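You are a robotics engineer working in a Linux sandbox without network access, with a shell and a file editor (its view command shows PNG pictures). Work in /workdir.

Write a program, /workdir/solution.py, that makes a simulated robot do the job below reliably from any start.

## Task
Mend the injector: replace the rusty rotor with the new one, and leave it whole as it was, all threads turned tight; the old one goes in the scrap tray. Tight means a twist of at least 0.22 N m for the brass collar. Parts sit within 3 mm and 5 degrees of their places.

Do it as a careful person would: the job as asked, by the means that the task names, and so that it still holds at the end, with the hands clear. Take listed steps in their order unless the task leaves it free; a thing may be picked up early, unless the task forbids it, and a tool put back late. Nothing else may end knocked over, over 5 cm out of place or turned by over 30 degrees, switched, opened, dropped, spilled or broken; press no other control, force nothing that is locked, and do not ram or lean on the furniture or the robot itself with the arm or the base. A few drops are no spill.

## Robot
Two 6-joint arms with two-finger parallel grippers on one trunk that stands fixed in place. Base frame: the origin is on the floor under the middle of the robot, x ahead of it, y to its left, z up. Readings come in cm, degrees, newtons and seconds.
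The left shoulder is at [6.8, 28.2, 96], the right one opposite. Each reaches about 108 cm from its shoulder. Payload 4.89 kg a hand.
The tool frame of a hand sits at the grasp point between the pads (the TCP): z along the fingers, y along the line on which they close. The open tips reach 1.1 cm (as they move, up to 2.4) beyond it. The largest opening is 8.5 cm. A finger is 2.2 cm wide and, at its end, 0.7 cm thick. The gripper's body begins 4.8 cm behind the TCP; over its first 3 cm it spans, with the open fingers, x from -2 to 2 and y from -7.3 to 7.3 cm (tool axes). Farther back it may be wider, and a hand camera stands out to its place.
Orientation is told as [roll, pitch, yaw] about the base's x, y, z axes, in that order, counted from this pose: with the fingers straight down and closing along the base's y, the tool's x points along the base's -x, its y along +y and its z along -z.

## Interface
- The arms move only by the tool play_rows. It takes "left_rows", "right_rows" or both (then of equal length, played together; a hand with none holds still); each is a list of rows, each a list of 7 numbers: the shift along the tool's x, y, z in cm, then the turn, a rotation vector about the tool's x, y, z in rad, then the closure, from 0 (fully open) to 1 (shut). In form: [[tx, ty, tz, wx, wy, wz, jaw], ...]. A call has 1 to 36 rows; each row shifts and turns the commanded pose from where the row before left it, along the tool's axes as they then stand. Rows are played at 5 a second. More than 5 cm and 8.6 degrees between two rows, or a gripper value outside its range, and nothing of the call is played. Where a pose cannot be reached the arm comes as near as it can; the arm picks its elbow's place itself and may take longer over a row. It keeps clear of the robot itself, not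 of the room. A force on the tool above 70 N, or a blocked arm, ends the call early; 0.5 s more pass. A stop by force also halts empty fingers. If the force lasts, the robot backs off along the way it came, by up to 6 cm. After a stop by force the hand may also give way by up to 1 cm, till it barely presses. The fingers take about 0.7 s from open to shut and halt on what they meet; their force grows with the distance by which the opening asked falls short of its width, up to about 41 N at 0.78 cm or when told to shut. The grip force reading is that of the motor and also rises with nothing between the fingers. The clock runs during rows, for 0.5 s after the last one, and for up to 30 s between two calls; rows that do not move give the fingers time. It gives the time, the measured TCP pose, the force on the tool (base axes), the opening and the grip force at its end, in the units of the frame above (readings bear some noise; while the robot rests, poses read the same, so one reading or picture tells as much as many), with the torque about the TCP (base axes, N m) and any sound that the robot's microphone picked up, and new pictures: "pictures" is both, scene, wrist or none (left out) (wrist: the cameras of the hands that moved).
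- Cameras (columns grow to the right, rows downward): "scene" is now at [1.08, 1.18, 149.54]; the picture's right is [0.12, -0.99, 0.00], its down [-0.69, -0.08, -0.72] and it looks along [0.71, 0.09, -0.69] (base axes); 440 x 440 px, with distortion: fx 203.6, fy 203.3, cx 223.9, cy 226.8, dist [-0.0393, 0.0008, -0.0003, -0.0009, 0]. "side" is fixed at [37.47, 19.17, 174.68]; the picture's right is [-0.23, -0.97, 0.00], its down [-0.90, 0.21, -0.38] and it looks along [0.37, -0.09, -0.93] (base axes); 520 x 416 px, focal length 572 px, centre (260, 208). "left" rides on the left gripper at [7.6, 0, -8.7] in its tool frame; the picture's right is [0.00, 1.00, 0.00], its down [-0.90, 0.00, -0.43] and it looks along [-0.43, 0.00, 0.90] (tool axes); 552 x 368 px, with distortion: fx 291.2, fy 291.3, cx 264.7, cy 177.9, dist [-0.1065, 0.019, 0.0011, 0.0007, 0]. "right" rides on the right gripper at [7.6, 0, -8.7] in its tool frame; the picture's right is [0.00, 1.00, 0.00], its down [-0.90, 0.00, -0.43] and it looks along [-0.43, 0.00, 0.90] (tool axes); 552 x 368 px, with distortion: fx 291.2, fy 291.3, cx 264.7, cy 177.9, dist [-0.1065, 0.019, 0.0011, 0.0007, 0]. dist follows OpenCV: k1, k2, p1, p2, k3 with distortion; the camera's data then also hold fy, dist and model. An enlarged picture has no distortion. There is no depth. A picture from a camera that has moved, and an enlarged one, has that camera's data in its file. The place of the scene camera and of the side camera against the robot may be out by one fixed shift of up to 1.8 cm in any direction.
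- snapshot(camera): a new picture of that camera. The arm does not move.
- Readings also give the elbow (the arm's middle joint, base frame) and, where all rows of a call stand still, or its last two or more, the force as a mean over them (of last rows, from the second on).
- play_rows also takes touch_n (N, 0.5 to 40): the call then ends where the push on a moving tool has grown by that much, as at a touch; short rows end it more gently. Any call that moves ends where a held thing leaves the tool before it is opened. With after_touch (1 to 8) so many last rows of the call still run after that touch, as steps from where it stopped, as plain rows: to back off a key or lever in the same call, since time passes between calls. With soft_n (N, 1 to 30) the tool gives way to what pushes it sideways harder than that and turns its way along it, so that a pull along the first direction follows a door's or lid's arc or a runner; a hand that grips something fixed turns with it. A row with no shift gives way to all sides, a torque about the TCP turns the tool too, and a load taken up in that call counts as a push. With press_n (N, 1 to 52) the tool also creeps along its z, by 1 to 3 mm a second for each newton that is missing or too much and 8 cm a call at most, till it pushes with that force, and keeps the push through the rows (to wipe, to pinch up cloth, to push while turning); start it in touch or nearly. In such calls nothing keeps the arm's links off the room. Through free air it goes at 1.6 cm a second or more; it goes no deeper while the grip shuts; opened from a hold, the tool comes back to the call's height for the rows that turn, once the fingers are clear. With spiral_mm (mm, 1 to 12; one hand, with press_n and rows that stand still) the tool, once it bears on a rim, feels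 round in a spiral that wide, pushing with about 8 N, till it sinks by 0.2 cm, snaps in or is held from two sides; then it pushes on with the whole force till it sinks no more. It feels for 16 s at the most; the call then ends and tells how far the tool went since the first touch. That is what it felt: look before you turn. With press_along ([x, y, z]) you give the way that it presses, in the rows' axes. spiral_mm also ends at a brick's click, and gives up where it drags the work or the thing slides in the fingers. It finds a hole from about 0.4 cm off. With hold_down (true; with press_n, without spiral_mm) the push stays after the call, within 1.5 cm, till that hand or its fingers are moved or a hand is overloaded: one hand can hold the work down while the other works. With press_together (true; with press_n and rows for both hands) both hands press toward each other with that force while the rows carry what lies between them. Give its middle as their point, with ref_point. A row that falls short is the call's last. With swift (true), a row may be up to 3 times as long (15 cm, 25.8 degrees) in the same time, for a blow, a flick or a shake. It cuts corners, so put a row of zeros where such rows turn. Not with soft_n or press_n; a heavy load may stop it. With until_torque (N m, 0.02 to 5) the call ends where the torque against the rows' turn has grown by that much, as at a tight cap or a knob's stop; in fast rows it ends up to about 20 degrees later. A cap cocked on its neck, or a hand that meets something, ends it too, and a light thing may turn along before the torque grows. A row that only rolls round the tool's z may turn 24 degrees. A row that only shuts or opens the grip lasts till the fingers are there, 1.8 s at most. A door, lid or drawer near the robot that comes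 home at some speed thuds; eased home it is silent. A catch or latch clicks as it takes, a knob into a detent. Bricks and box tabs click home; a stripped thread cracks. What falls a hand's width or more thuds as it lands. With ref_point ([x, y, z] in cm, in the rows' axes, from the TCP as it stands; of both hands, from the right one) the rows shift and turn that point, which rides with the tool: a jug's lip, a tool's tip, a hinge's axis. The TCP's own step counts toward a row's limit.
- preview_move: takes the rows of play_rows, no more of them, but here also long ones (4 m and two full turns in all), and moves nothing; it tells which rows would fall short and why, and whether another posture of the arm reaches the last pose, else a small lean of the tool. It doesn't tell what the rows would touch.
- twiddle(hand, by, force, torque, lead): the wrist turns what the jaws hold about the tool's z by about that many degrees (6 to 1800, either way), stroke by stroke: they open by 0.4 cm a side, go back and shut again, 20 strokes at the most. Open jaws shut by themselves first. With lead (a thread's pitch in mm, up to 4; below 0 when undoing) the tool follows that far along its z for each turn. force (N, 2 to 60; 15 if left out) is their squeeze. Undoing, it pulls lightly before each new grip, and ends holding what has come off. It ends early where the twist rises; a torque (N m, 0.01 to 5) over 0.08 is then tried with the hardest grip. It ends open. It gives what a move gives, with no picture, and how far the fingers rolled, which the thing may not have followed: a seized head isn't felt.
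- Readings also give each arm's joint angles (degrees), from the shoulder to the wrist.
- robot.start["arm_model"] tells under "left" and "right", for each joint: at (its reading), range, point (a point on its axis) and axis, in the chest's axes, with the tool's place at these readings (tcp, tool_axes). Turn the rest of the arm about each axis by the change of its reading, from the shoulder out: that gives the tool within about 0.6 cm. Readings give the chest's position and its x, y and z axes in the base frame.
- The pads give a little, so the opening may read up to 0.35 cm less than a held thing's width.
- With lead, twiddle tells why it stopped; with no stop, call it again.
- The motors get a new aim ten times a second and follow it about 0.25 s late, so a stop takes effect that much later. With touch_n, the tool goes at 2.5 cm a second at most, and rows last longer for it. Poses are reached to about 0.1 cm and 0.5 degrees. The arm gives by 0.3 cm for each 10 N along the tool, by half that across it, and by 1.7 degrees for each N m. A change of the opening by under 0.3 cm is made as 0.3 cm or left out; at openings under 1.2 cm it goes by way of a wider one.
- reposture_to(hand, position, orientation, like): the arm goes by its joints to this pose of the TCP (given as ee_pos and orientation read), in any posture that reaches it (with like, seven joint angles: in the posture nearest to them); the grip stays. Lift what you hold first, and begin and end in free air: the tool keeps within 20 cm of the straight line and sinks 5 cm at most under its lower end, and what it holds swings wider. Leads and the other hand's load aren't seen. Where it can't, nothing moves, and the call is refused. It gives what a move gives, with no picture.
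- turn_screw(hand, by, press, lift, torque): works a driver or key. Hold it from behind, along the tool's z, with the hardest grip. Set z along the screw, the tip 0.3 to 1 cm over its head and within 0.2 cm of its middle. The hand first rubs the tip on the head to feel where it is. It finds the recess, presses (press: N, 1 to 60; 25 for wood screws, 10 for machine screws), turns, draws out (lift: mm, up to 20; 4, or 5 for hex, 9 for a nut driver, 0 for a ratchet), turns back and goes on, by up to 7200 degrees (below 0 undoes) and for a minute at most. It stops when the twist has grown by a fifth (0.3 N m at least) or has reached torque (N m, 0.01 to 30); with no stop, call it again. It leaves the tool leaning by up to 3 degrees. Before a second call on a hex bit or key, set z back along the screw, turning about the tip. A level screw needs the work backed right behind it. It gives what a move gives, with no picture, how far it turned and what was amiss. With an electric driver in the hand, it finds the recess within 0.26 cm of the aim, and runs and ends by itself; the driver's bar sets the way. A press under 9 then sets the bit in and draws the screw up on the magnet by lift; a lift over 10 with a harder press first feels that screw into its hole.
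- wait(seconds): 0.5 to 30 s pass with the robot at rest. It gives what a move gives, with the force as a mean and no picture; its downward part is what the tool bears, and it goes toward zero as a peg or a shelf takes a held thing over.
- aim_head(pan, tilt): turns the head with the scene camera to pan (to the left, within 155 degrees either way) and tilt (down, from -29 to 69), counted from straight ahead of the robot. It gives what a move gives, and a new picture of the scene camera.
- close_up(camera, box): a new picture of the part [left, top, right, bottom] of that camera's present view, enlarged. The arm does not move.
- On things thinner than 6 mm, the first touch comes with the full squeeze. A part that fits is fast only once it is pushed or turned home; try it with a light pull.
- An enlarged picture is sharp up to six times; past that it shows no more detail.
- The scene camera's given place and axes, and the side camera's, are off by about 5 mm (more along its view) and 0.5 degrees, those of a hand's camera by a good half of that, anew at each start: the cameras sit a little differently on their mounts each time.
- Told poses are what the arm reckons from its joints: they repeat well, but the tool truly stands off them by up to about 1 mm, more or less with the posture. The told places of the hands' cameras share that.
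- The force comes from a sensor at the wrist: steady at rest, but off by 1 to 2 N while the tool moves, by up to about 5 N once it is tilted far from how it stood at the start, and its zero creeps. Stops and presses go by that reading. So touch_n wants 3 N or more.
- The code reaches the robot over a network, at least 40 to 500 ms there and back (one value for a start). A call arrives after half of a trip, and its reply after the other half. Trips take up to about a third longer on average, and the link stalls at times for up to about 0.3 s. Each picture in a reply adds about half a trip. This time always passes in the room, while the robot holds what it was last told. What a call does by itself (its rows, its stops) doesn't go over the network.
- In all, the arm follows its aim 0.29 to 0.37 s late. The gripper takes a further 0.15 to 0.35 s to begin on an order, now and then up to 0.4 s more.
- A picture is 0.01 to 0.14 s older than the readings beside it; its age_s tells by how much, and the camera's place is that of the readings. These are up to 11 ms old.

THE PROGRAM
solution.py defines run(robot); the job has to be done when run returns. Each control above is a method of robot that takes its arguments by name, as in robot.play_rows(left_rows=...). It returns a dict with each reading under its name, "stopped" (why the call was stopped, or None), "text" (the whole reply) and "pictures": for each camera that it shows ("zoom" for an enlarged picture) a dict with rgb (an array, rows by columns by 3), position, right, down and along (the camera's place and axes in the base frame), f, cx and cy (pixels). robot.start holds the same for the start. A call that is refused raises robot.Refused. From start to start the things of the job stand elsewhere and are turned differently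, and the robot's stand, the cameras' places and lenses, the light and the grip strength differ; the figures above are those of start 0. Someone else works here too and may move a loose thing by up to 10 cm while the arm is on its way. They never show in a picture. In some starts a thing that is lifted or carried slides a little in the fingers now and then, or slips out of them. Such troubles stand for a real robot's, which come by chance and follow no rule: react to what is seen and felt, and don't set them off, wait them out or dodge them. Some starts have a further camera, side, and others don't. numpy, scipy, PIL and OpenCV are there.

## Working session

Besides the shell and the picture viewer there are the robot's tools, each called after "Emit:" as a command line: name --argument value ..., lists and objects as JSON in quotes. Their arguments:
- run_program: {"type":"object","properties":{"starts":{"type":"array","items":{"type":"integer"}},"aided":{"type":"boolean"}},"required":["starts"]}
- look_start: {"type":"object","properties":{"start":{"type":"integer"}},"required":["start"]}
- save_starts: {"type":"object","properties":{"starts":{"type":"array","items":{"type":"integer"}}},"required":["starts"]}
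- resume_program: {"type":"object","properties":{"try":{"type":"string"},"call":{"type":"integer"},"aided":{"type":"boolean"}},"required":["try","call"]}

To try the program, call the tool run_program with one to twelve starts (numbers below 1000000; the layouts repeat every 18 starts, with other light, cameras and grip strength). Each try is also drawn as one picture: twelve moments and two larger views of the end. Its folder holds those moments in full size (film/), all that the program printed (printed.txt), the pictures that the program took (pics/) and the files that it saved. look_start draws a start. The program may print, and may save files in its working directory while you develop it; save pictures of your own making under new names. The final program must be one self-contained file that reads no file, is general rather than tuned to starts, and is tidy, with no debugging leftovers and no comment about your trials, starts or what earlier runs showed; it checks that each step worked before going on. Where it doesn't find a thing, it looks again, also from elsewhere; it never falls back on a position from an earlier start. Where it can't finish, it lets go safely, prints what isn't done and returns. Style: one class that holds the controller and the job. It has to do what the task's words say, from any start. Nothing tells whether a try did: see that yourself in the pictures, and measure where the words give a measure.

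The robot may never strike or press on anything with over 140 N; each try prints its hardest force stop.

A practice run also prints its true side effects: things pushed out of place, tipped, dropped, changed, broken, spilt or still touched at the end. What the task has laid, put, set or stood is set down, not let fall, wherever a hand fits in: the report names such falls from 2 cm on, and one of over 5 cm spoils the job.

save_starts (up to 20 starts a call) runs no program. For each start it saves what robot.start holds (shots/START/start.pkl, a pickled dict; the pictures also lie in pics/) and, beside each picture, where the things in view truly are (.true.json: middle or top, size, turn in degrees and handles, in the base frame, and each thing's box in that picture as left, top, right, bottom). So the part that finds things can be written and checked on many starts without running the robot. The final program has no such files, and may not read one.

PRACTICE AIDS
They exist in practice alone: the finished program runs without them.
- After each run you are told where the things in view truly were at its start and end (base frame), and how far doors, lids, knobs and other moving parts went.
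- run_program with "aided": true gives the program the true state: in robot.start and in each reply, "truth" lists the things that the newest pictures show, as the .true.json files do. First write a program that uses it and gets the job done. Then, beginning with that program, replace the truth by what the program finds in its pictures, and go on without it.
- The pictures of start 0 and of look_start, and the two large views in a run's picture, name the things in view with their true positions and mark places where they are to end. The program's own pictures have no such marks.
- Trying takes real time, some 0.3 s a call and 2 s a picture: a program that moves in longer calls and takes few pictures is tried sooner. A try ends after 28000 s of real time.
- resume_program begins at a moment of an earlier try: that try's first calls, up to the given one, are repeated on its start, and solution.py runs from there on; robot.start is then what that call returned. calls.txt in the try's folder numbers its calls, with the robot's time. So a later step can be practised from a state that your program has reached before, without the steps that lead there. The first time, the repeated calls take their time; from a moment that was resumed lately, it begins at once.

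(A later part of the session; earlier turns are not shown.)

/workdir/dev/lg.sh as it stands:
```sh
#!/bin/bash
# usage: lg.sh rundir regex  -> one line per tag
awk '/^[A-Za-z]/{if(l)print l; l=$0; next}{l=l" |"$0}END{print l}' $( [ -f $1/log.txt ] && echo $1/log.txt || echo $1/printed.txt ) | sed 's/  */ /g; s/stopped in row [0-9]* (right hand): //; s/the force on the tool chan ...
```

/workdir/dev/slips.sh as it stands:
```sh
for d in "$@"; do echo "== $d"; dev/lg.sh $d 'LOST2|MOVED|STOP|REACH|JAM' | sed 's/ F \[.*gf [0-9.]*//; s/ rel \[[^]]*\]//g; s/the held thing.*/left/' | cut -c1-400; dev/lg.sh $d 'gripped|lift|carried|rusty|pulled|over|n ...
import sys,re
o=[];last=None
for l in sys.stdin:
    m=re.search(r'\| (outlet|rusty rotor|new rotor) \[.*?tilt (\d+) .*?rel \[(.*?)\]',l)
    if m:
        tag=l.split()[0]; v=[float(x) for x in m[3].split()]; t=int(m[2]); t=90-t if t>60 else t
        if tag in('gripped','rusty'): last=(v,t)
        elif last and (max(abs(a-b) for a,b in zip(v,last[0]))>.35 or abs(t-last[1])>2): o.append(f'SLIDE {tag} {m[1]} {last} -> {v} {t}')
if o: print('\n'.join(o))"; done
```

Emit:
run_program --starts '[13,14,15,16,17,18,19,20,21,22,23,24]' --aided true

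```text
start 13: the program ran to its end; ended at 186 s after 102 calls; force stops 0; side effects: none; picture: runs/012_start13/film.png
truly, at the start (base frame, cm): new rotor middle [71.1, -20.9, 79.6], turned -135.0 degrees; injector outlet middle [81.3, -9.9, 88.6], turned -135.0 degrees; brass collar middle [81.3, -9.9, 85.7], turned -135.0 degrees; worm scrap top [79.9, 9.2, 74.4], turned -133.0 degrees
truly, at the end (base frame, cm): new rotor middle [81.3, -9.8, 82.6], turned -135.0 degrees; injector outlet middle [81.2, -9.9, 88.6], turned -134.0 degrees; brass collar middle [81.3, -9.9, 86.3], turned -136.0 degrees; rusty rotor middle [79.8, 9.2, 75.4], turned 151.0 degrees; worm scrap top [79.9, 9.2, 74.4], turned -133.0 degrees; scrap tray middle [79.9, 9.2, 75.7], turned -133.0 degrees; injector leaflet middle [102.9, -24.2, 87.3], turned -139.0 degrees; air vent middle [106.8, 14.9, 77.8], turned -135.0 degrees; blue thermometer middle [101.9, 19.8, 75.6], turned -135.0 degrees; red thermometer middle [96.9, 24.8, 75.6], turned -135.0 degrees; flow meter middle [111.9, 18.0, 77.7], turned -135.0 degrees; flow meter middle [108.0, 22.0, 77.7], turned -135.0 degrees; flow meter middle [104.0, 25.9, 77.7], turned -135.0 degrees

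start 14: the program ran to its end; ended at 163 s after 93 calls; force stops 0; side effects: none; picture: runs/012_start14/film.png
truly, at the start (base frame, cm): new rotor middle [60.5, -24.4, 79.6], turned -135.0 degrees; injector outlet middle [70.7, -13.5, 88.6], turned -135.0 degrees; brass collar middle [70.7, -13.5, 85.7], turned -135.0 degrees; worm scrap top [69.3, 5.6, 74.4], turned -133.0 degrees
truly, at the end (base frame, cm): new rotor middle [70.6, -13.5, 82.6], turned -135.0 degrees; injector outlet middle [70.7, -13.4, 88.6], turned -138.0 degrees; brass collar middle [70.7, -13.5, 86.3], turned 140.0 degrees; rusty rotor middle [69.2, 5.6, 75.4], turned 152.0 degrees; worm scrap top [69.3, 5.7, 74.4], turned -133.0 degrees; scrap tray middle [69.3, 5.7, 75.7], turned -133.0 degrees; injector leaflet middle [88.2, -29.8, 87.3], turned -125.0 degrees; air vent middle [96.2, 11.4, 77.8], turned -135.0 degrees; blue thermometer middle [91.3, 16.3, 75.6], turned -135.0 degrees; red thermometer middle [86.3, 21.3, 75.6], turned -135.0 degrees; flow meter middle [101.3, 14.5, 77.7], turned -135.0 degrees; flow meter middle [97.4, 18.4, 77.7], turned -135.0 degrees; flow meter middle [93.4, 22.4, 77.7], turned -135.0 degrees

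start 15: the program ran to its end; ended at 183 s after 87 calls; force stops 0; side effects: none; picture: runs/012_start15/film.png
truly, at the start (base frame, cm): new rotor middle [74.6, -17.3, 79.6], turned -135.0 degrees; injector outlet middle [84.9, -6.4, 88.6], turned -135.0 degrees; brass collar middle [84.9, -6.4, 85.7], turned -135.0 degrees; worm scrap top [83.4, 12.7, 74.4], turned -133.0 degrees
truly, at the end (base frame, cm): new rotor middle [84.9, -6.4, 82.6], turned -135.0 degrees; injector outlet middle [84.9, -6.3, 88.6], turned -130.0 degrees; brass collar middle [84.9, -6.4, 86.3], turned -132.0 degrees; rusty rotor middle [84.0, 12.3, 75.4], turned -29.0 degrees; worm scrap top [83.4, 12.7, 74.4], turned -133.0 degrees; scrap tray middle [83.4, 12.7, 75.7], turned -133.0 degrees; injector leaflet middle [107.1, -22.2, 87.3], turned -133.0 degrees; air vent middle [110.4, 18.4, 77.8], turned -135.0 degrees; blue thermometer middle [105.4, 23.4, 75.6], turned -135.0 degrees; red thermometer middle [100.5, 28.3, 75.6], turned -135.0 degrees; flow meter middle [115.5, 21.5, 77.7], turned -135.0 degrees; flow meter middle [111.5, 25.5, 77.7], turned -135.0 degrees; flow meter middle [107.6, 29.5, 77.7], turned -135.0 degrees

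start 16: the program ran to its end; ended at 164 s after 87 calls; force stops 0; side effects: none; picture: runs/012_start16/film.png
truly, at the start (base frame, cm): new rotor middle [71.1, -27.9, 79.6], turned -135.0 degrees; injector outlet middle [81.3, -17.0, 88.6], turned -135.0 degrees; brass collar middle [81.3, -17.0, 85.7], turned -135.0 degrees; worm scrap top [79.9, 2.1, 74.4], turned -133.0 degrees
truly, at the end (base frame, cm): new rotor middle [81.3, -17.1, 82.6], turned -135.0 degrees; injector outlet middle [81.4, -17.0, 88.6], turned -133.0 degrees; brass collar middle [81.3, -17.0, 86.3], turned -136.0 degrees; rusty rotor middle [80.2, 1.7, 75.4], turned 152.0 degrees; worm scrap top [79.9, 2.1, 74.4], turned -133.0 degrees; scrap tray middle [79.9, 2.1, 75.7], turned -133.0 degrees; injector leaflet middle [101.3, -31.4, 87.3], turned -145.0 degrees; air vent middle [106.8, 7.8, 77.8], turned -135.0 degrees; blue thermometer middle [101.9, 12.8, 75.6], turned -135.0 degrees; red thermometer middle [96.9, 17.7, 75.6], turned -135.0 degrees; flow meter middle [111.9, 10.9, 77.7], turned -135.0 degrees; flow meter middle [108.0, 14.9, 77.7], turned -135.0 degrees; flow meter middle [104.0, 18.9, 77.7], turned -135.0 degrees

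start 17: the program ran to its end; ended at 157 s after 93 calls; force stops 0; side effects: none; picture: runs/012_start17/film.png
truly, at the start (base frame, cm): new rotor middle [60.5, -24.4, 79.6], turned -135.0 degrees; injector outlet middle [70.7, -13.4, 88.6], turned -135.0 degrees; brass collar middle [70.7, -13.4, 85.7], turned -135.0 degrees; worm scrap top [69.3, 5.7, 74.4], turned -133.0 degrees; scrap tray middle [69.3, 5.7, 75.7], turned -133.0 degrees; injector leaflet middle [85.3, -23.0, 87.3], turned -133.0 degrees
truly, at the end (base frame, cm): new rotor middle [70.6, -13.4, 82.6], turned -135.0 degrees; injector outlet middle [70.6, -13.4, 88.6], turned -132.0 degrees; brass collar middle [70.7, -13.4, 86.3], turned 137.0 degrees; rusty rotor middle [69.2, 5.8, 75.4], turned 152.0 degrees; worm scrap top [69.3, 5.7, 74.4], turned -133.0 degrees; injector leaflet middle [85.3, -23.0, 87.3], turned -133.0 degrees; scrap tray middle [69.3, 5.7, 75.7], turned -133.0 degrees; air vent middle [96.2, 11.4, 77.8], turned -135.0 degrees; blue thermometer middle [91.3, 16.3, 75.6], turned -135.0 degrees; red thermometer middle [86.3, 21.3, 75.6], turned -135.0 degrees; flow meter middle [101.3, 14.5, 77.7], turned -135.0 degrees; flow meter middle [97.4, 18.5, 77.7], turned -135.0 degrees; flow meter middle [93.4, 22.4, 77.7], turned -135.0 degrees

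start 18: the program ran to its end; ended at 185 s after 93 calls; force stops 0; side effects: none; picture: runs/012_start18/film.png
truly, at the start (base frame, cm): new rotor middle [64.0, -6.7, 79.6], turned -135.0 degrees; injector outlet middle [74.2, 4.2, 88.6], turned -135.0 degrees; brass collar middle [74.2, 4.2, 85.7], turned -135.0 degrees; worm scrap top [72.8, 23.3, 74.4], turned -133.0 degrees; scrap tray middle [72.8, 23.3, 75.7], turned -133.0 degrees; red thermometer middle [89.9, 38.9, 75.6], turned -135.0 degrees
truly, at the end (base frame, cm): new rotor middle [74.2, 4.1, 82.6], turned -135.0 degrees; injector outlet middle [74.2, 4.2, 88.6], turned -134.0 degrees; brass collar middle [74.2, 4.2, 86.3], turned 140.0 degrees; rusty rotor middle [72.9, 23.3, 75.4], turned 151.0 degrees; worm scrap top [72.8, 23.3, 74.4], turned -133.0 degrees; injector leaflet middle [88.1, -6.6, 87.3], turned -135.0 degrees; scrap tray middle [72.8, 23.3, 75.7], turned -133.0 degrees; air vent middle [99.8, 29.0, 77.8], turned -135.0 degrees; blue thermometer middle [94.8, 34.0, 75.6], turned -135.0 degrees; red thermometer middle [89.9, 38.9, 75.6], turned -135.0 degrees; flow meter middle [104.9, 32.2, 77.7], turned -135.0 degrees; flow meter middle [100.9, 36.1, 77.7], turned -135.0 degrees; flow meter middle [97.0, 40.1, 77.7], turned -135.0 degrees

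start 19: the program ran to its end; ended at 174 s after 93 calls; force stops 0; side effects: none; picture: runs/012_start19/film.png
truly, at the start (base frame, cm): new rotor middle [64.0, -13.8, 79.6], turned -135.0 degrees; injector outlet middle [74.2, -2.8, 88.6], turned -135.0 degrees; brass collar middle [74.2, -2.8, 85.7], turned -135.0 degrees; worm scrap top [72.8, 16.2, 74.4], turned -133.0 degrees
truly, at the end (base frame, cm): new rotor middle [74.3, -2.8, 82.6], turned -135.0 degrees; injector outlet middle [74.2, -2.8, 88.6], turned -134.0 degrees; brass collar middle [74.2, -2.8, 86.3], turned 135.0 degrees; rusty rotor middle [72.8, 16.4, 75.4], turned 152.0 degrees; worm scrap top [72.8, 16.3, 74.4], turned -133.0 degrees; injector leaflet middle [94.3, -13.7, 87.3], turned -141.0 degrees; scrap tray middle [72.8, 16.3, 75.7], turned -133.0 degrees; air vent middle [99.8, 22.0, 77.8], turned -135.0 degrees; blue thermometer middle [94.8, 26.9, 75.6], turned -135.0 degrees; red thermometer middle [89.9, 31.9, 75.6], turned -135.0 degrees; flow meter middle [104.9, 25.1, 77.7], turned -135.0 degrees; flow meter middle [100.9, 29.0, 77.7], turned -135.0 degrees; flow meter middle [97.0, 33.0, 77.7], turned -135.0 degrees

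start 20: the program ran to its end; ended at 169 s after 93 calls; force stops 0; side effects: none; picture: runs/012_start20/film.png
truly, at the start (base frame, cm): new rotor middle [67.5, -31.5, 79.6], turned -135.0 degrees; injector outlet middle [77.8, -20.5, 88.6], turned -135.0 degrees; brass collar middle [77.8, -20.5, 85.7], turned -135.0 degrees; worm scrap top [76.4, -1.4, 74.4], turned -133.0 degrees
truly, at the end (base frame, cm): new rotor middle [77.8, -20.5, 82.6], turned -135.0 degrees; injector outlet middle [77.8, -20.6, 88.6], turned -134.0 degrees; brass collar middle [77.8, -20.5, 86.3], turned 135.0 degrees; rusty rotor middle [76.5, -1.6, 75.4], turned 151.0 degrees; worm scrap top [76.4, -1.4, 74.4], turned -133.0 degrees; injector leaflet middle [98.8, -30.2, 87.3], turned -119.0 degrees; scrap tray middle [76.4, -1.4, 75.7], turned -133.0 degrees; air vent middle [103.3, 4.3, 77.8], turned -135.0 degrees; blue thermometer middle [98.4, 9.2, 75.6], turned -135.0 degrees; red thermometer middle [93.4, 14.2, 75.6], turned -135.0 degrees; flow meter middle [108.4, 7.4, 77.7], turned -135.0 degrees; flow meter middle [104.4, 11.4, 77.7], turned -135.0 degrees; flow meter middle [100.5, 15.3, 77.7], turned -135.0 degrees

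start 21: the program ran to its end; ended at 144 s after 87 calls; force stops 0; side effects: none; picture: runs/012_start21/film.png
truly, at the start (base frame, cm): new rotor middle [71.1, -20.9, 79.6], turned -135.0 degrees; injector outlet middle [81.3, -9.9, 88.6], turned -135.0 degrees; brass collar middle [81.3, -9.9, 85.7], turned -135.0 degrees; worm scrap top [79.9, 9.2, 74.4], turned -133.0 degrees
truly, at the end (base frame, cm): new rotor middle [81.2, -9.9, 82.6], turned -135.0 degrees; injector outlet middle [81.2, -9.9, 88.6], turned -133.0 degrees; brass collar middle [81.3, -9.9, 86.3], turned -133.0 degrees; rusty rotor middle [79.9, 9.1, 75.4], turned 151.0 degrees; worm scrap top [79.9, 9.2, 74.4], turned -133.0 degrees; scrap tray middle [79.9, 9.2, 75.7], turned -133.0 degrees; injector leaflet middle [99.9, -29.2, 87.3], turned -129.0 degrees; air vent middle [106.8, 14.9, 77.8], turned -135.0 degrees; blue thermometer middle [101.9, 19.8, 75.6], turned -135.0 degrees; red thermometer middle [96.9, 24.8, 75.6], turned -135.0 degrees; flow meter middle [111.9, 18.0, 77.7], turned -135.0 degrees; flow meter middle [108.0, 22.0, 77.7], turned -135.0 degrees; flow meter middle [104.0, 25.9, 77.7], turned -135.0 degrees

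start 22: the program ran to its end; ended at 171 s after 87 calls; force stops 0; side effects: none; picture: runs/012_start22/film.png
truly, at the start (base frame, cm): new rotor middle [71.1, -20.9, 79.6], turned -135.0 degrees; injector outlet middle [81.3, -9.9, 88.6], turned -135.0 degrees; brass collar middle [81.3, -9.9, 85.7], turned -135.0 degrees; worm scrap top [79.9, 9.2, 74.4], turned -133.0 degrees
truly, at the end (base frame, cm): new rotor middle [81.3, -9.9, 82.6], turned -135.0 degrees; injector outlet middle [81.3, -9.9, 88.6], turned -135.0 degrees; brass collar middle [81.3, -9.9, 86.3], turned -134.0 degrees; rusty rotor middle [79.9, 9.3, 75.4], turned 152.0 degrees; worm scrap top [79.9, 9.2, 74.4], turned -133.0 degrees; scrap tray middle [79.9, 9.2, 75.7], turned -133.0 degrees; injector leaflet middle [101.1, -30.2, 87.3], turned -130.0 degrees; air vent middle [106.8, 14.9, 77.8], turned -135.0 degrees; blue thermometer middle [101.9, 19.9, 75.6], turned -135.0 degrees; red thermometer middle [96.9, 24.8, 75.6], turned -135.0 degrees; flow meter middle [111.9, 18.0, 77.7], turned -135.0 degrees; flow meter middle [108.0, 22.0, 77.7], turned -135.0 degrees; flow meter middle [104.0, 26.0, 77.7], turned -135.0 degrees

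start 23: the program ran to its end; ended at 160 s after 93 calls; force stops 0; side effects: none; picture: runs/012_start23/film.png
truly, at the start (base frame, cm): new rotor middle [53.4, -17.3, 79.6], turned -135.0 degrees; injector outlet middle [63.6, -6.4, 88.6], turned -135.0 degrees; brass collar middle [63.6, -6.4, 85.7], turned -135.0 degrees; worm scrap top [62.2, 12.7, 74.4], turned -133.0 degrees; scrap tray middle [62.2, 12.7, 75.7], turned -133.0 degrees; injector leaflet middle [80.6, -22.0, 87.3], turned -129.0 degrees; red thermometer middle [79.3, 28.3, 75.6], turned -135.0 degrees
truly, at the end (base frame, cm): new rotor middle [63.6, -6.4, 82.6], turned -135.0 degrees; injector outlet middle [63.7, -6.4, 88.6], turned -135.0 degrees; brass collar middle [63.6, -6.4, 86.3], turned 137.0 degrees; rusty rotor middle [62.3, 12.8, 75.4], turned 152.0 degrees; worm scrap top [62.2, 12.7, 74.4], turned -133.0 degrees; injector leaflet middle [80.6, -22.0, 87.3], turned -129.0 degrees; scrap tray middle [62.2, 12.7, 75.7], turned -133.0 degrees; air vent middle [89.2, 18.4, 77.8], turned -135.0 degrees; blue thermometer middle [84.2, 23.4, 75.6], turned -135.0 degrees; red thermometer middle [79.3, 28.3, 75.6], turned -135.0 degrees; flow meter middle [94.3, 21.5, 77.7], turned -135.0 degrees; flow meter middle [90.3, 25.5, 77.7], turned -135.0 degrees; flow meter middle [86.3, 29.5, 77.7], turned -135.0 degrees

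start 24: the program ran to its end; ended at 213 s after 112 calls; force stops 0; side effects: none; picture: runs/012_start24/film.png
truly, at the start (base frame, cm): new rotor middle [56.9, -13.8, 79.6], turned -135.0 degrees; injector outlet middle [67.2, -2.8, 88.6], turned -135.0 degrees; brass collar middle [67.2, -2.8, 85.7], turned -135.0 degrees; worm scrap top [65.8, 16.2, 74.4], turned -133.0 degrees; scrap tray middle [65.8, 16.2, 75.7], turned -133.0 degrees
truly, at the end (base frame, cm): new rotor middle [67.2, -2.7, 82.6], turned -134.0 degrees; injector outlet middle [67.2, -2.8, 88.6], turned -134.0 degrees; brass collar middle [67.2, -2.8, 86.3], turned 136.0 degrees; rusty rotor middle [65.9, 16.1, 75.4], turned 151.0 degrees; worm scrap top [65.8, 16.3, 74.4], turned -133.0 degrees; scrap tray middle [65.8, 16.3, 75.7], turned -133.0 degrees; injector leaflet middle [91.9, -10.7, 87.3], turned -120.0 degrees; air vent middle [92.7, 22.0, 77.8], turned -135.0 degrees; blue thermometer middle [87.8, 26.9, 75.6], turned -135.0 degrees; red thermometer middle [82.8, 31.9, 75.6], turned -135.0 degrees; flow meter middle [97.8, 25.1, 77.7], turned -135.0 degrees; flow meter middle [93.8, 29.0, 77.7], turned -135.0 degrees; flow meter middle [89.9, 33.0, 77.7], turned -135.0 degrees
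```

```bash
cd /workdir; bash dev/slips.sh runs/012_*
```

```text
== runs/012_start13
STOP t 154.9 [67.24, -6.85, 95.27] [0.1, -0.3, -0.2] left
LOST2 t 162.8 [76.36, -9.92, 103.98] [0.1, -0.1, -0.2] | new rotor [81.3, -9.8, 82.6] yaw -135.0 tilt 0 [77.0, 88.2] | outlet [66.6, -7.3, 76.8] yaw -136.0 tilt 0 [74.0, 79.6] | collar [66.5, -7.3, 75.1] yaw -135.0 tilt 0 [74.0, 76.2] | rusty rotor [79.8, 9.2, 75.4] yaw 151.0 tilt 90 [74.0, 76.9]
== runs/012_start14
== runs/012_start15
== runs/012_start16
== runs/012_start17
== runs/012_start18
== runs/012_start19
SLIDE over rusty rotor ([4.9, -0.1, 3.0], 1) -> [4.8, -0.0, 3.4] 5
== runs/012_start20
== runs/012_start21
== runs/012_start22
== runs/012_start23
== runs/012_start24
STOP t 153.5 [67.13, -2.81, 93.47] [0.1, -0.1, 0.1] left
LOST2 t 161.9 [62.22, -2.81, 103.95] [0.1, -0.2, 0.1] | new rotor [67.2, -2.8, 82.6] yaw -134.0 tilt 0 [77.0, 88.2] | outlet [53.3, 0.2, 76.8] yaw -134.0 tilt 0 [74.0, 79.6] | collar [53.2, 0.2, 75.1] yaw 136.0 tilt 0 [74.0, 76.2] | rusty rotor [65.9, 16.1, 75.4] yaw 151.0 tilt 90 [74.0, 76.9]
```

```bash
cd /workdir && ls && cat dev/v1base.py && cat dev/v3.py && cat dev/quiet.py dev/lg.sh dev/slips.sh
```

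```text
dev
pics
runs
shots
solution.py
start0
import numpy as np, cv2, pickle
from scipy.spatial.transform import Rotation as Rot
R0 = np.diag([-1.0, 1.0, -1.0]); UP = np.array([0, 0, 1.0])
def tool(yaw, pitch=0.0, roll=0.0): return Rot.from_euler('xyz', [roll, pitch, yaw], degrees=True).as_matrix() @ R0
class Lost(Exception): pass
class Job:
    def __init__(s, robot):
        s.r = robot; s.last = robot.start; s.h = 'right'; s.k = 0
        s.aim = {h: s.pose(h) for h in ('left', 'right')}
        s.jaw = {'left': 0.0, 'right': 0.0}
        s.T = {}
    def pose(s, h=None):
        h = h or s.h
        r, p, y = s.last[h + '_orientation']
        return np.array(s.last[h + '_ee_pos']), tool(y, p, r)
    def rows(s, h, way, step, ang):
        p0, Ra = s.aim[h]; out = []; poses = [(p0, Ra)]
        for p, R in way:
            p = np.array(p, float)
            rv = Rot.from_matrix(Ra.T @ R).as_rotvec()
            n = max(1, int(np.ceil(max(np.linalg.norm(p - p0) / step, np.degrees(np.linalg.norm(rv)) / ang))))
            for i in range(n):
                out.append([*map(float, poses[-1][1].T @ (p - p0) / n), *map(float, rv / n), s.jaw[h]])
                poses.append((p0 + (p - p0) * (i + 1) / n, Ra @ Rot.from_rotvec(rv * (i + 1) / n).as_matrix()))
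            p0, Ra = p, R
        return out, poses
    def path(s, way, step=4.0, ang=7.5, h=None, **k):
        h = h or s.h
        rows, poses = s.rows(h, way, step, ang)
        for i in range(0, len(rows), 36):
            s.last = s.r.play_rows(**{h + '_rows': rows[i:i + 36]}, **k)
            if s.last['stopped']:
                s.aim[h] = s.pose(h)
                if 'as was asked' not in s.last['stopped']: s.show('STOP')
                if 'left the tool' in s.last['stopped']: raise Lost()
                return True
            if 'out of reach' in s.last['text']:
                s.show('REACH'); raise Lost()
        s.aim[h] = poses[-1]
        return False
    def go(s, p, R=None, **k): return s.path([(p, s.aim[k.get('h', s.h)][1] if R is None else R)], **k)
    def grip(s, w):
        s.jaw[s.h] = float(np.clip(1 - w / 8.5, 0, 1))
        s.last = s.r.play_rows(**{s.h + '_rows': [[0, 0, 0, 0, 0, 0, s.jaw[s.h]]]})
    def show(s, tag=''):
        l = s.last; h = s.h
        print(tag, 't', l['clock'], l[h + '_ee_pos'], l[h + '_orientation'], 'F', l[h + '_force'], 'T', l[h + '_ft_torque'], 'w', l[h + '_width'], 'gf', l[h + '_grasp_force'], (l['stopped'] or '')[:90])
        known = ('clock', 'left_', 'right_', 'chest', 'head pan', 'right joints', 'stopped in')
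        e = [x for x in l['text'].split('\n') if not x.startswith(known)]
        if e: print('    >>', ' | '.join(e))
    def see(s, tag, *names):
        r = s.r.snapshot(camera=s.h); s.k += 1
        cv2.imwrite(f'{s.k:02d}_{tag}.png', r['pictures'][s.h]['rgb'][:, :, ::-1])
        T = {t['name']: t for t in r['truth']}; s.T.update(T)
        s.show(tag)
        for n, t in T.items():
            if any(x in n for x in names): print('      ', n, t.get('centre', t.get('top')), 'yaw', t['yaw'], 'tilt', t.get('tilt'), t.get('foot_top_z'), 'rel', np.round(s.pose()[1].T @ (t.get('centre', t.get('top')) - s.pose()[0]), 1))
    def xy(s, n): return np.array([*s.T[n].get('centre', s.T[n].get('top'))[:2], 0.0])
    def twiddle(s, **k):
        s.last = s.r.twiddle(hand=s.h, **k); s.aim[s.h] = s.pose(); s.show('twiddle')
        s.jaw[s.h] = 1.0 if s.last[s.h + '_grasp_force'] > 5 else float(1 - s.last[s.h + '_width'] / 8.5)
    def roll(s, deg, rise, per=24.0, **k):
        n = int(np.ceil(abs(deg) / per)); p, R = s.aim[s.h]
        s.last = s.r.play_rows(**{s.h + '_rows': [[0, 0, -rise / n, 0, 0, float(np.radians(-deg / n)), s.jaw[s.h]]] * n}, **k)
        s.aim[s.h] = (p + rise * -R[:, 2], R @ Rot.from_rotvec([0, 0, np.radians(-deg)]).as_matrix())
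        if s.last['stopped']: s.aim[s.h] = s.pose()
        return s.last['stopped']
    def unscrew(s):
        inj = s.inj
        s.path([(inj + 108 * UP - [6, 0, 0], tool(0)), (inj + 96 * UP, tool(-105))]); s.grip(6.8)
        s.go(inj + 87.1 * UP, step=2, touch_n=6)
        for i in range(8):
            s.grip(0)
            s.roll(270, 0.15); s.show('stroke')
            z0 = s.pose()[0][2]; rise = 0
            if i >= 3:
                s.go(s.aim[s.h][0] + 0.5 * UP); rise = s.pose()[0][2] - z0; s.show('pull')
                s.go(s.aim[s.h][0] - 0.5 * UP)
            s.grip(6.8)
            if rise > 0.35: break
            s.roll(-270, 0)
        s.roll(-165, 0)
    def fetch(s, name, dz):
        p = s.xy(name); z = s.T[name]['foot_top_z'][1]
        s.go(s.aim[s.h][0] * [1, 1, 0] + max(96, s.aim[s.h][0][2]) * UP); s.grip(6.5)
        s.path([(p + 96 * UP, tool(0)), (p + (z + 5) * UP, tool(0))]); s.see('above', name); p2 = s.xy(name)
        if np.linalg.norm(p2 - p) > .5: print('MOVED', name, p, p2)
        s.go(p2 + (z + 5) * UP); s.go(p2 + (z + dz) * UP, step=2, touch_n=5); s.grip(0); s.see('gripped', name, 'collar')
        return p2
    def park(s):
        p = s.fetch('injector outlet', -1.3); spot = s.inj + [-14.0, 3.0, 0]
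        if np.linalg.norm(p - s.inj) > 3: s.grip(6); return
        s.go(p + 94.9 * UP, step=1); s.see('lift', 'collar', 'outlet')
        s.path([(spot + 94.9 * UP, tool(0)), (spot + 80.5 * UP, tool(0))], step=2.5); s.see('carried', 'collar', 'outlet')
        s.go(spot + 76 * UP, step=.3, touch_n=6); s.see('down', 'collar', 'outlet'); s.grip(5.5)
        s.go(spot + 96 * UP); s.see('parked', 'collar', 'outlet', 'rusty')
    def scrap(s):
        inj = s.xy('rusty rotor'); top = s.T['rusty rotor']['foot_top_z'][1]
        th = 70; Rg = tool(5, -th); d = Rg[:, 2]
        g = inj + (top - 0.35) * UP - 1.2 * d
        s.grip(4.5)
        s.path([(g - 5 * d + 6 * UP, Rg), (g - 5 * d, Rg)])
        s.go(g, step=1, touch_n=5); s.grip(0); s.see('rusty', 'rusty')
        s.go(g + 10.5 * UP, step=1.5); s.see('pulled', 'rusty', 'scrap tray')
        tray = s.xy('worm scrap'); a = s.T['worm scrap']['yaw'] + 180 + 15
        off = Rg.T @ (inj + (top - 5.6) * UP - g)
        Rl = tool(a - 180, 90 - th)
        way = [(inj + np.array([-4, 7, 97]), tool(-10, -40)), (inj + np.array([-6, 11, 90]), tool(-50, 90 - th)), (tray + 84 * UP - Rl @ off, Rl)]
        s.path(way, step=2.5, ang=6); s.see('over', 'rusty', 'scrap tray')
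        t2 = s.xy('worm scrap')
        if np.linalg.norm(t2 - tray) > .5: print('MOVED tray', tray, t2)
        s.go(t2 + 80 * UP - Rl @ off)
        s.go(t2 + 74 * UP - Rl @ off, step=.4, touch_n=4); s.see('laid', 'rusty', 'scrap tray')
        s.grip(3.3); s.go(s.aim[s.h][0] + 12 * UP); s.see('left', 'rusty', 'scrap tray')
        s.go(inj + np.array([-8, 6, 98]), tool(-60))
    def insert(s):
        inj = s.inj; rot = s.fetch('new rotor', 0.7)
        s.go(rot + 99.5 * UP, step=2); s.see('newup', 'new')
        s.go(inj + 99.5 * UP, step=2.5); s.see('newover', 'new')
        s.go(inj + 87.5 * UP, step=.5, touch_n=5); s.see('newin', 'new')
        if s.pose()[0][2] > 90.5: print('JAM'); raise SystemExit
        s.grip(5.5); s.go(inj + 95 * UP); s.see('newdone', 'new', 'outlet')
    def back(s):
        inj = s.inj; spot = s.fetch('injector outlet', -1.2)
        s.go(spot + 95.2 * UP, step=2); s.see('outletup', 'collar', 'outlet')
        s.go(inj + 95.2 * UP, step=2.5); s.see('outletover', 'collar', 'outlet')
        s.go(inj + 89 * UP, step=.4, touch_n=6); s.see('outletin', 'collar', 'outlet')
        s.grip(6.8)
    def screw(s):
        inj = s.inj
        s.go(inj + 91 * UP, tool(0)); s.roll(165, 0); s.go(inj + 87.6 * UP, step=1, touch_n=5); s.see('collar2', 'collar', 'outlet')
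        for i in range(7):
            s.grip(0)
            stop = s.roll(-270, -0.15, per=16, until_torque=0.12); s.see('run', 'collar')
            if stop: break
            s.grip(6.8); s.roll(270, 0)
        s.grip(6.8); s.roll(60, 0); s.see('free', 'collar'); s.grip(0); s.see('grip', 'collar')
        for i in range(FINE):
            s.roll(-8, 0, per=4); s.see('fine', 'collar')
            if abs(s.last['right_ft_torque'][2]) > LIMIT: break
        s.grip(8.5); s.go(inj + 105 * UP); s.see('end', 'collar', 'outlet', 'rotor')
    def job(s):
        s.T = {t['name']: t for t in s.r.start['truth']}
        s.inj = s.xy('brass collar')
        s.go([42, 45, 115], h='left')
        s.unscrew()
        for step, name in ((s.park, 'injector outlet'), (s.scrap, 'rusty rotor'), (s.insert, 'new rotor'), (s.back, 'injector outlet')):
            for k in range(4):
                try: step(); break
                except Lost:
                    s.see('LOST', 'collar', 'outlet', 'rotor')
                    s.last = s.r.wait(seconds=2); s.grip(8.5)
                    s.go(s.aim[s.h][0] * [1, 1, 0] + 104 * UP); s.go(s.inj + [-5, 0, 104], tool(0)); s.see('LOST2', 'collar', 'outlet', 'rotor')
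                    if s.T[name]['tilt'] > 5: return
        s.screw()
FINE, LIMIT = 12, 0.33
def run(robot):
    try: Job(robot).job()
    except SystemExit: pass
import builtins
_LOG = open('log.txt', 'w')
def print(*a, **k): builtins.print(*a, file=_LOG, flush=True)
#!/bin/bash
# usage: lg.sh rundir regex  -> one line per tag
awk '/^[A-Za-z]/{if(l)print l; l=$0; next}{l=l" |"$0}END{print l}' $( [ -f $1/log.txt ] && echo $1/log.txt || echo $1/printed.txt ) | sed 's/  */ /g; s/stopped in row [0-9]* (right hand): //; s/the force on the tool changed by as much as was asked; the/TOUCH/; s/brass //g; s/injector //g' | grep -E "^($2)"
for d in "$@"; do echo "== $d"; dev/lg.sh $d 'LOST2|MOVED|STOP|REACH|JAM' | sed 's/ F \[.*gf [0-9.]*//; s/ rel \[[^]]*\]//g; s/the held thing.*/left/' | cut -c1-400; dev/lg.sh $d 'gripped|lift|carried|rusty|pulled|over|newup|newover|outletup|outletover' | python3 -c "
import sys,re
o=[];last=None
for l in sys.stdin:
    m=re.search(r'\| (outlet|rusty rotor|new rotor) \[.*?tilt (\d+) .*?rel \[(.*?)\]',l)
    if m:
        tag=l.split()[0]; v=[float(x) for x in m[3].split()]; t=int(m[2]); t=90-t if t>60 else t
        if tag in('gripped','rusty'): last=(v,t)
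        elif last and (max(abs(a-b) for a,b in zip(v,last[0]))>.35 or abs(t-last[1])>2): o.append(f'SLIDE {tag} {m[1]} {last} -> {v} {t}')
if o: print('\n'.join(o))"; done
```

```bash
cd /workdir && cat dev/base.py; cat dev/mont.py; ls runs; ls runs/012_start24 runs/012_start24/pics | head -120; nproc; free -g
```

```text
import numpy as np, cv2, pickle
from scipy.spatial.transform import Rotation as Rot
R0 = np.diag([-1.0, 1.0, -1.0])
def ori2R(o): return Rot.from_euler('xyz', o, degrees=True).as_matrix() @ R0
def down(yaw): return ori2R([0, 0, yaw])
class B:
    def __init__(s, robot):
        s.r = robot; s.last = robot.start; s.n = 0
        s.jaw = {h: 1 - min(1, s.last[h + '_width'] / 8.5) for h in ('left', 'right')}
    def pose(s, h): return np.array(s.last[h + '_ee_pos']), ori2R(s.last[h + '_orientation'])
    def rows(s, h, p, R, step=4.0, ang=7.5, jaw=None, frm=None):
        p0, Ra = frm or s.pose(h)
        rv = Rot.from_matrix(Ra.T @ R).as_rotvec()
        n = max(1, int(np.ceil(max(np.linalg.norm(p - p0) / step, np.degrees(np.linalg.norm(rv)) / ang))))
        out = []
        for i in range(n):
            Ri = Ra @ Rot.from_rotvec(rv * i / n).as_matrix()
            out.append([*map(float, Ri.T @ (p - p0) / n), *map(float, rv / n), float(s.jaw[h] if jaw is None else jaw)])
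        return out
    def play(s, h, rows, **k):
        for i in range(0, len(rows), 36):
            s.last = s.r.play_rows(**{h + '_rows': rows[i:i + 36]}, **k)
            if s.last['stopped']: break
        return s.last
    def go(s, h, p, R=None, step=4.0, ang=7.5, **k):
        if R is None: R = s.pose(h)[1]
        return s.play(h, s.rows(h, np.array(p, float), R, step, ang), **k)
    def grip(s, h, w, **k):
        s.jaw[h] = float(np.clip(1 - w / 8.5, 0, 1))
        return s.play(h, [[0, 0, 0, 0, 0, 0, s.jaw[h]]] * 2, **k)
    def show(s, h, tag=''):
        l = s.last
        print(tag, 't', l['clock'], 'pos', l[h + '_ee_pos'], 'ori', l[h + '_orientation'], 'F', l[h + '_force'], 'T', l[h + '_ft_torque'], 'w', l[h + '_width'], 'gf', l[h + '_grasp_force'], 'stop', l['stopped'])
    def extra(s):
        known = ('clock', 'left_', 'right_', 'chest', 'head pan')
        print('   >>', ' | '.join(x for x in s.last['text'].split('\n') if not x.startswith(known)))
    def keep(s, name, pic):
        pickle.dump(pic, open(name + '.pkl', 'wb'))
        cv2.imwrite(name + '.png', pic['rgb'][:, :, ::-1])
    def snap(s, cam, name):
        r = s.r.snapshot(camera=cam); s.keep(name, r['pictures'][cam]); return r['pictures'][cam]
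    def zoom(s, cam, box, name):
        r = s.r.close_up(camera=cam, box=[int(b) for b in box]); s.keep(name, r['pictures']['zoom']); return r['pictures']['zoom']
def proj(pic, P):
    d = np.asarray(P, float) - pic['position']
    x = d @ pic['right'] / (d @ pic['along']); y = d @ pic['down'] / (d @ pic['along'])
    if 'dist' in pic:
        k1, k2, p1, p2, k3 = pic['dist']; r2 = x * x + y * y
        g = 1 + k1 * r2 + k2 * r2 * r2
        x, y = x * g + 2 * p1 * x * y + p2 * (r2 + 2 * x * x), y * g + p1 * (r2 + 2 * y * y) + 2 * p2 * x * y
    return np.stack([pic['f'] * x + pic['cx'], pic.get('fy', pic['f']) * y + pic['cy']], -1)
def truth(b, cam='side', names=None):
    r = b.r.snapshot(camera=cam)
    T = {t['name']: t for t in r['truth']}
    for n, t in T.items():
        if not any(k in n for k in (names or ('rotor', 'outlet', 'collar'))): continue
        print('      truth', n, {k: v for k, v in t.items() if k not in ('name', 'box')})
    return T
import sys
from PIL import Image, ImageDraw
out, cols = sys.argv[1], int(sys.argv[2]); fs = sys.argv[3:]
ims = [Image.open(f).convert('RGB') for f in fs]
w = max(i.width for i in ims); h = max(i.height for i in ims)
W = Image.new('RGB', (w * cols, h * ((len(ims) + cols - 1) // cols)))
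for k, i in enumerate(ims):
    ImageDraw.Draw(i).text((3, 3), '/'.join(fs[k].split('/')[-3:]), fill=(255, 255, 0))
    W.paste(i, (k % cols * w, k // cols * h))
W.save(out)
002_start0
003_start0
004_start0
005_start0
006_start0
007_start0
008_start0
009_start0
010_start0
011_start1
011_start10
011_start11
011_start12
011_start2
011_start3
011_start4
011_start5
011_start6
011_start7
011_start8
011_start9
012_start13
012_start14
012_start15
012_start16
012_start17
012_start18
012_start19
012_start20
012_start21
012_start22
012_start23
012_start24
runs/012_start24:
01_above.png
02_gripped.png
03_lift.png
04_carried.png
05_down.png
06_parked.png
07_rusty.png
08_pulled.png
09_over.png
10_laid.png
11_left.png
12_above.png
13_gripped.png
14_newup.png
15_newover.png
16_LOST.png
17_LOST2.png
18_above.png
19_gripped.png
20_newup.png
21_newover.png
22_newin.png
23_newdone.png
24_above.png
25_gripped.png
26_outletup.png
27_outletover.png
28_outletin.png
calls.txt
film
film.png
log.txt
pics
printed.txt
solution.py

runs/012_start24/pics:
000_left.json
000_left.png
000_right.json
000_right.png
000_scene.json
000_scene.png
000_side.json
000_side.png
043_right.json
043_right.png
049_right.json
049_right.png
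051_right.json
051_right.png
054_right.json
054_right.png
056_right.json
056_right.png
060_right.json
060_right.png
066_right.json
066_right.png
069_right.json
069_right.png
072_right.json
072_right.png
075_right.json
075_right.png
079_right.json
079_right.png
085_right.json
085_right.png
090_right.json
090_right.png
092_right.json
092_right.png
095_right.json
095_right.png
097_right.json
097_right.png
103_right.json
103_right.png
107_right.json
107_right.png
112_right.json
112_right.png
114_right.json
114_right.png
117_right.json
117_right.png
119_right.json
119_right.png
123_right.json
123_right.png
127_right.json
127_right.png
132_right.json
132_right.png
134_right.json
134_right.png
136_right.json
136_right.png
139_right.json
139_right.png
2
               total        used        free      shared  buff/cache   available
Mem:               3           0           3           0           0           3
Swap:              0           0           0
```

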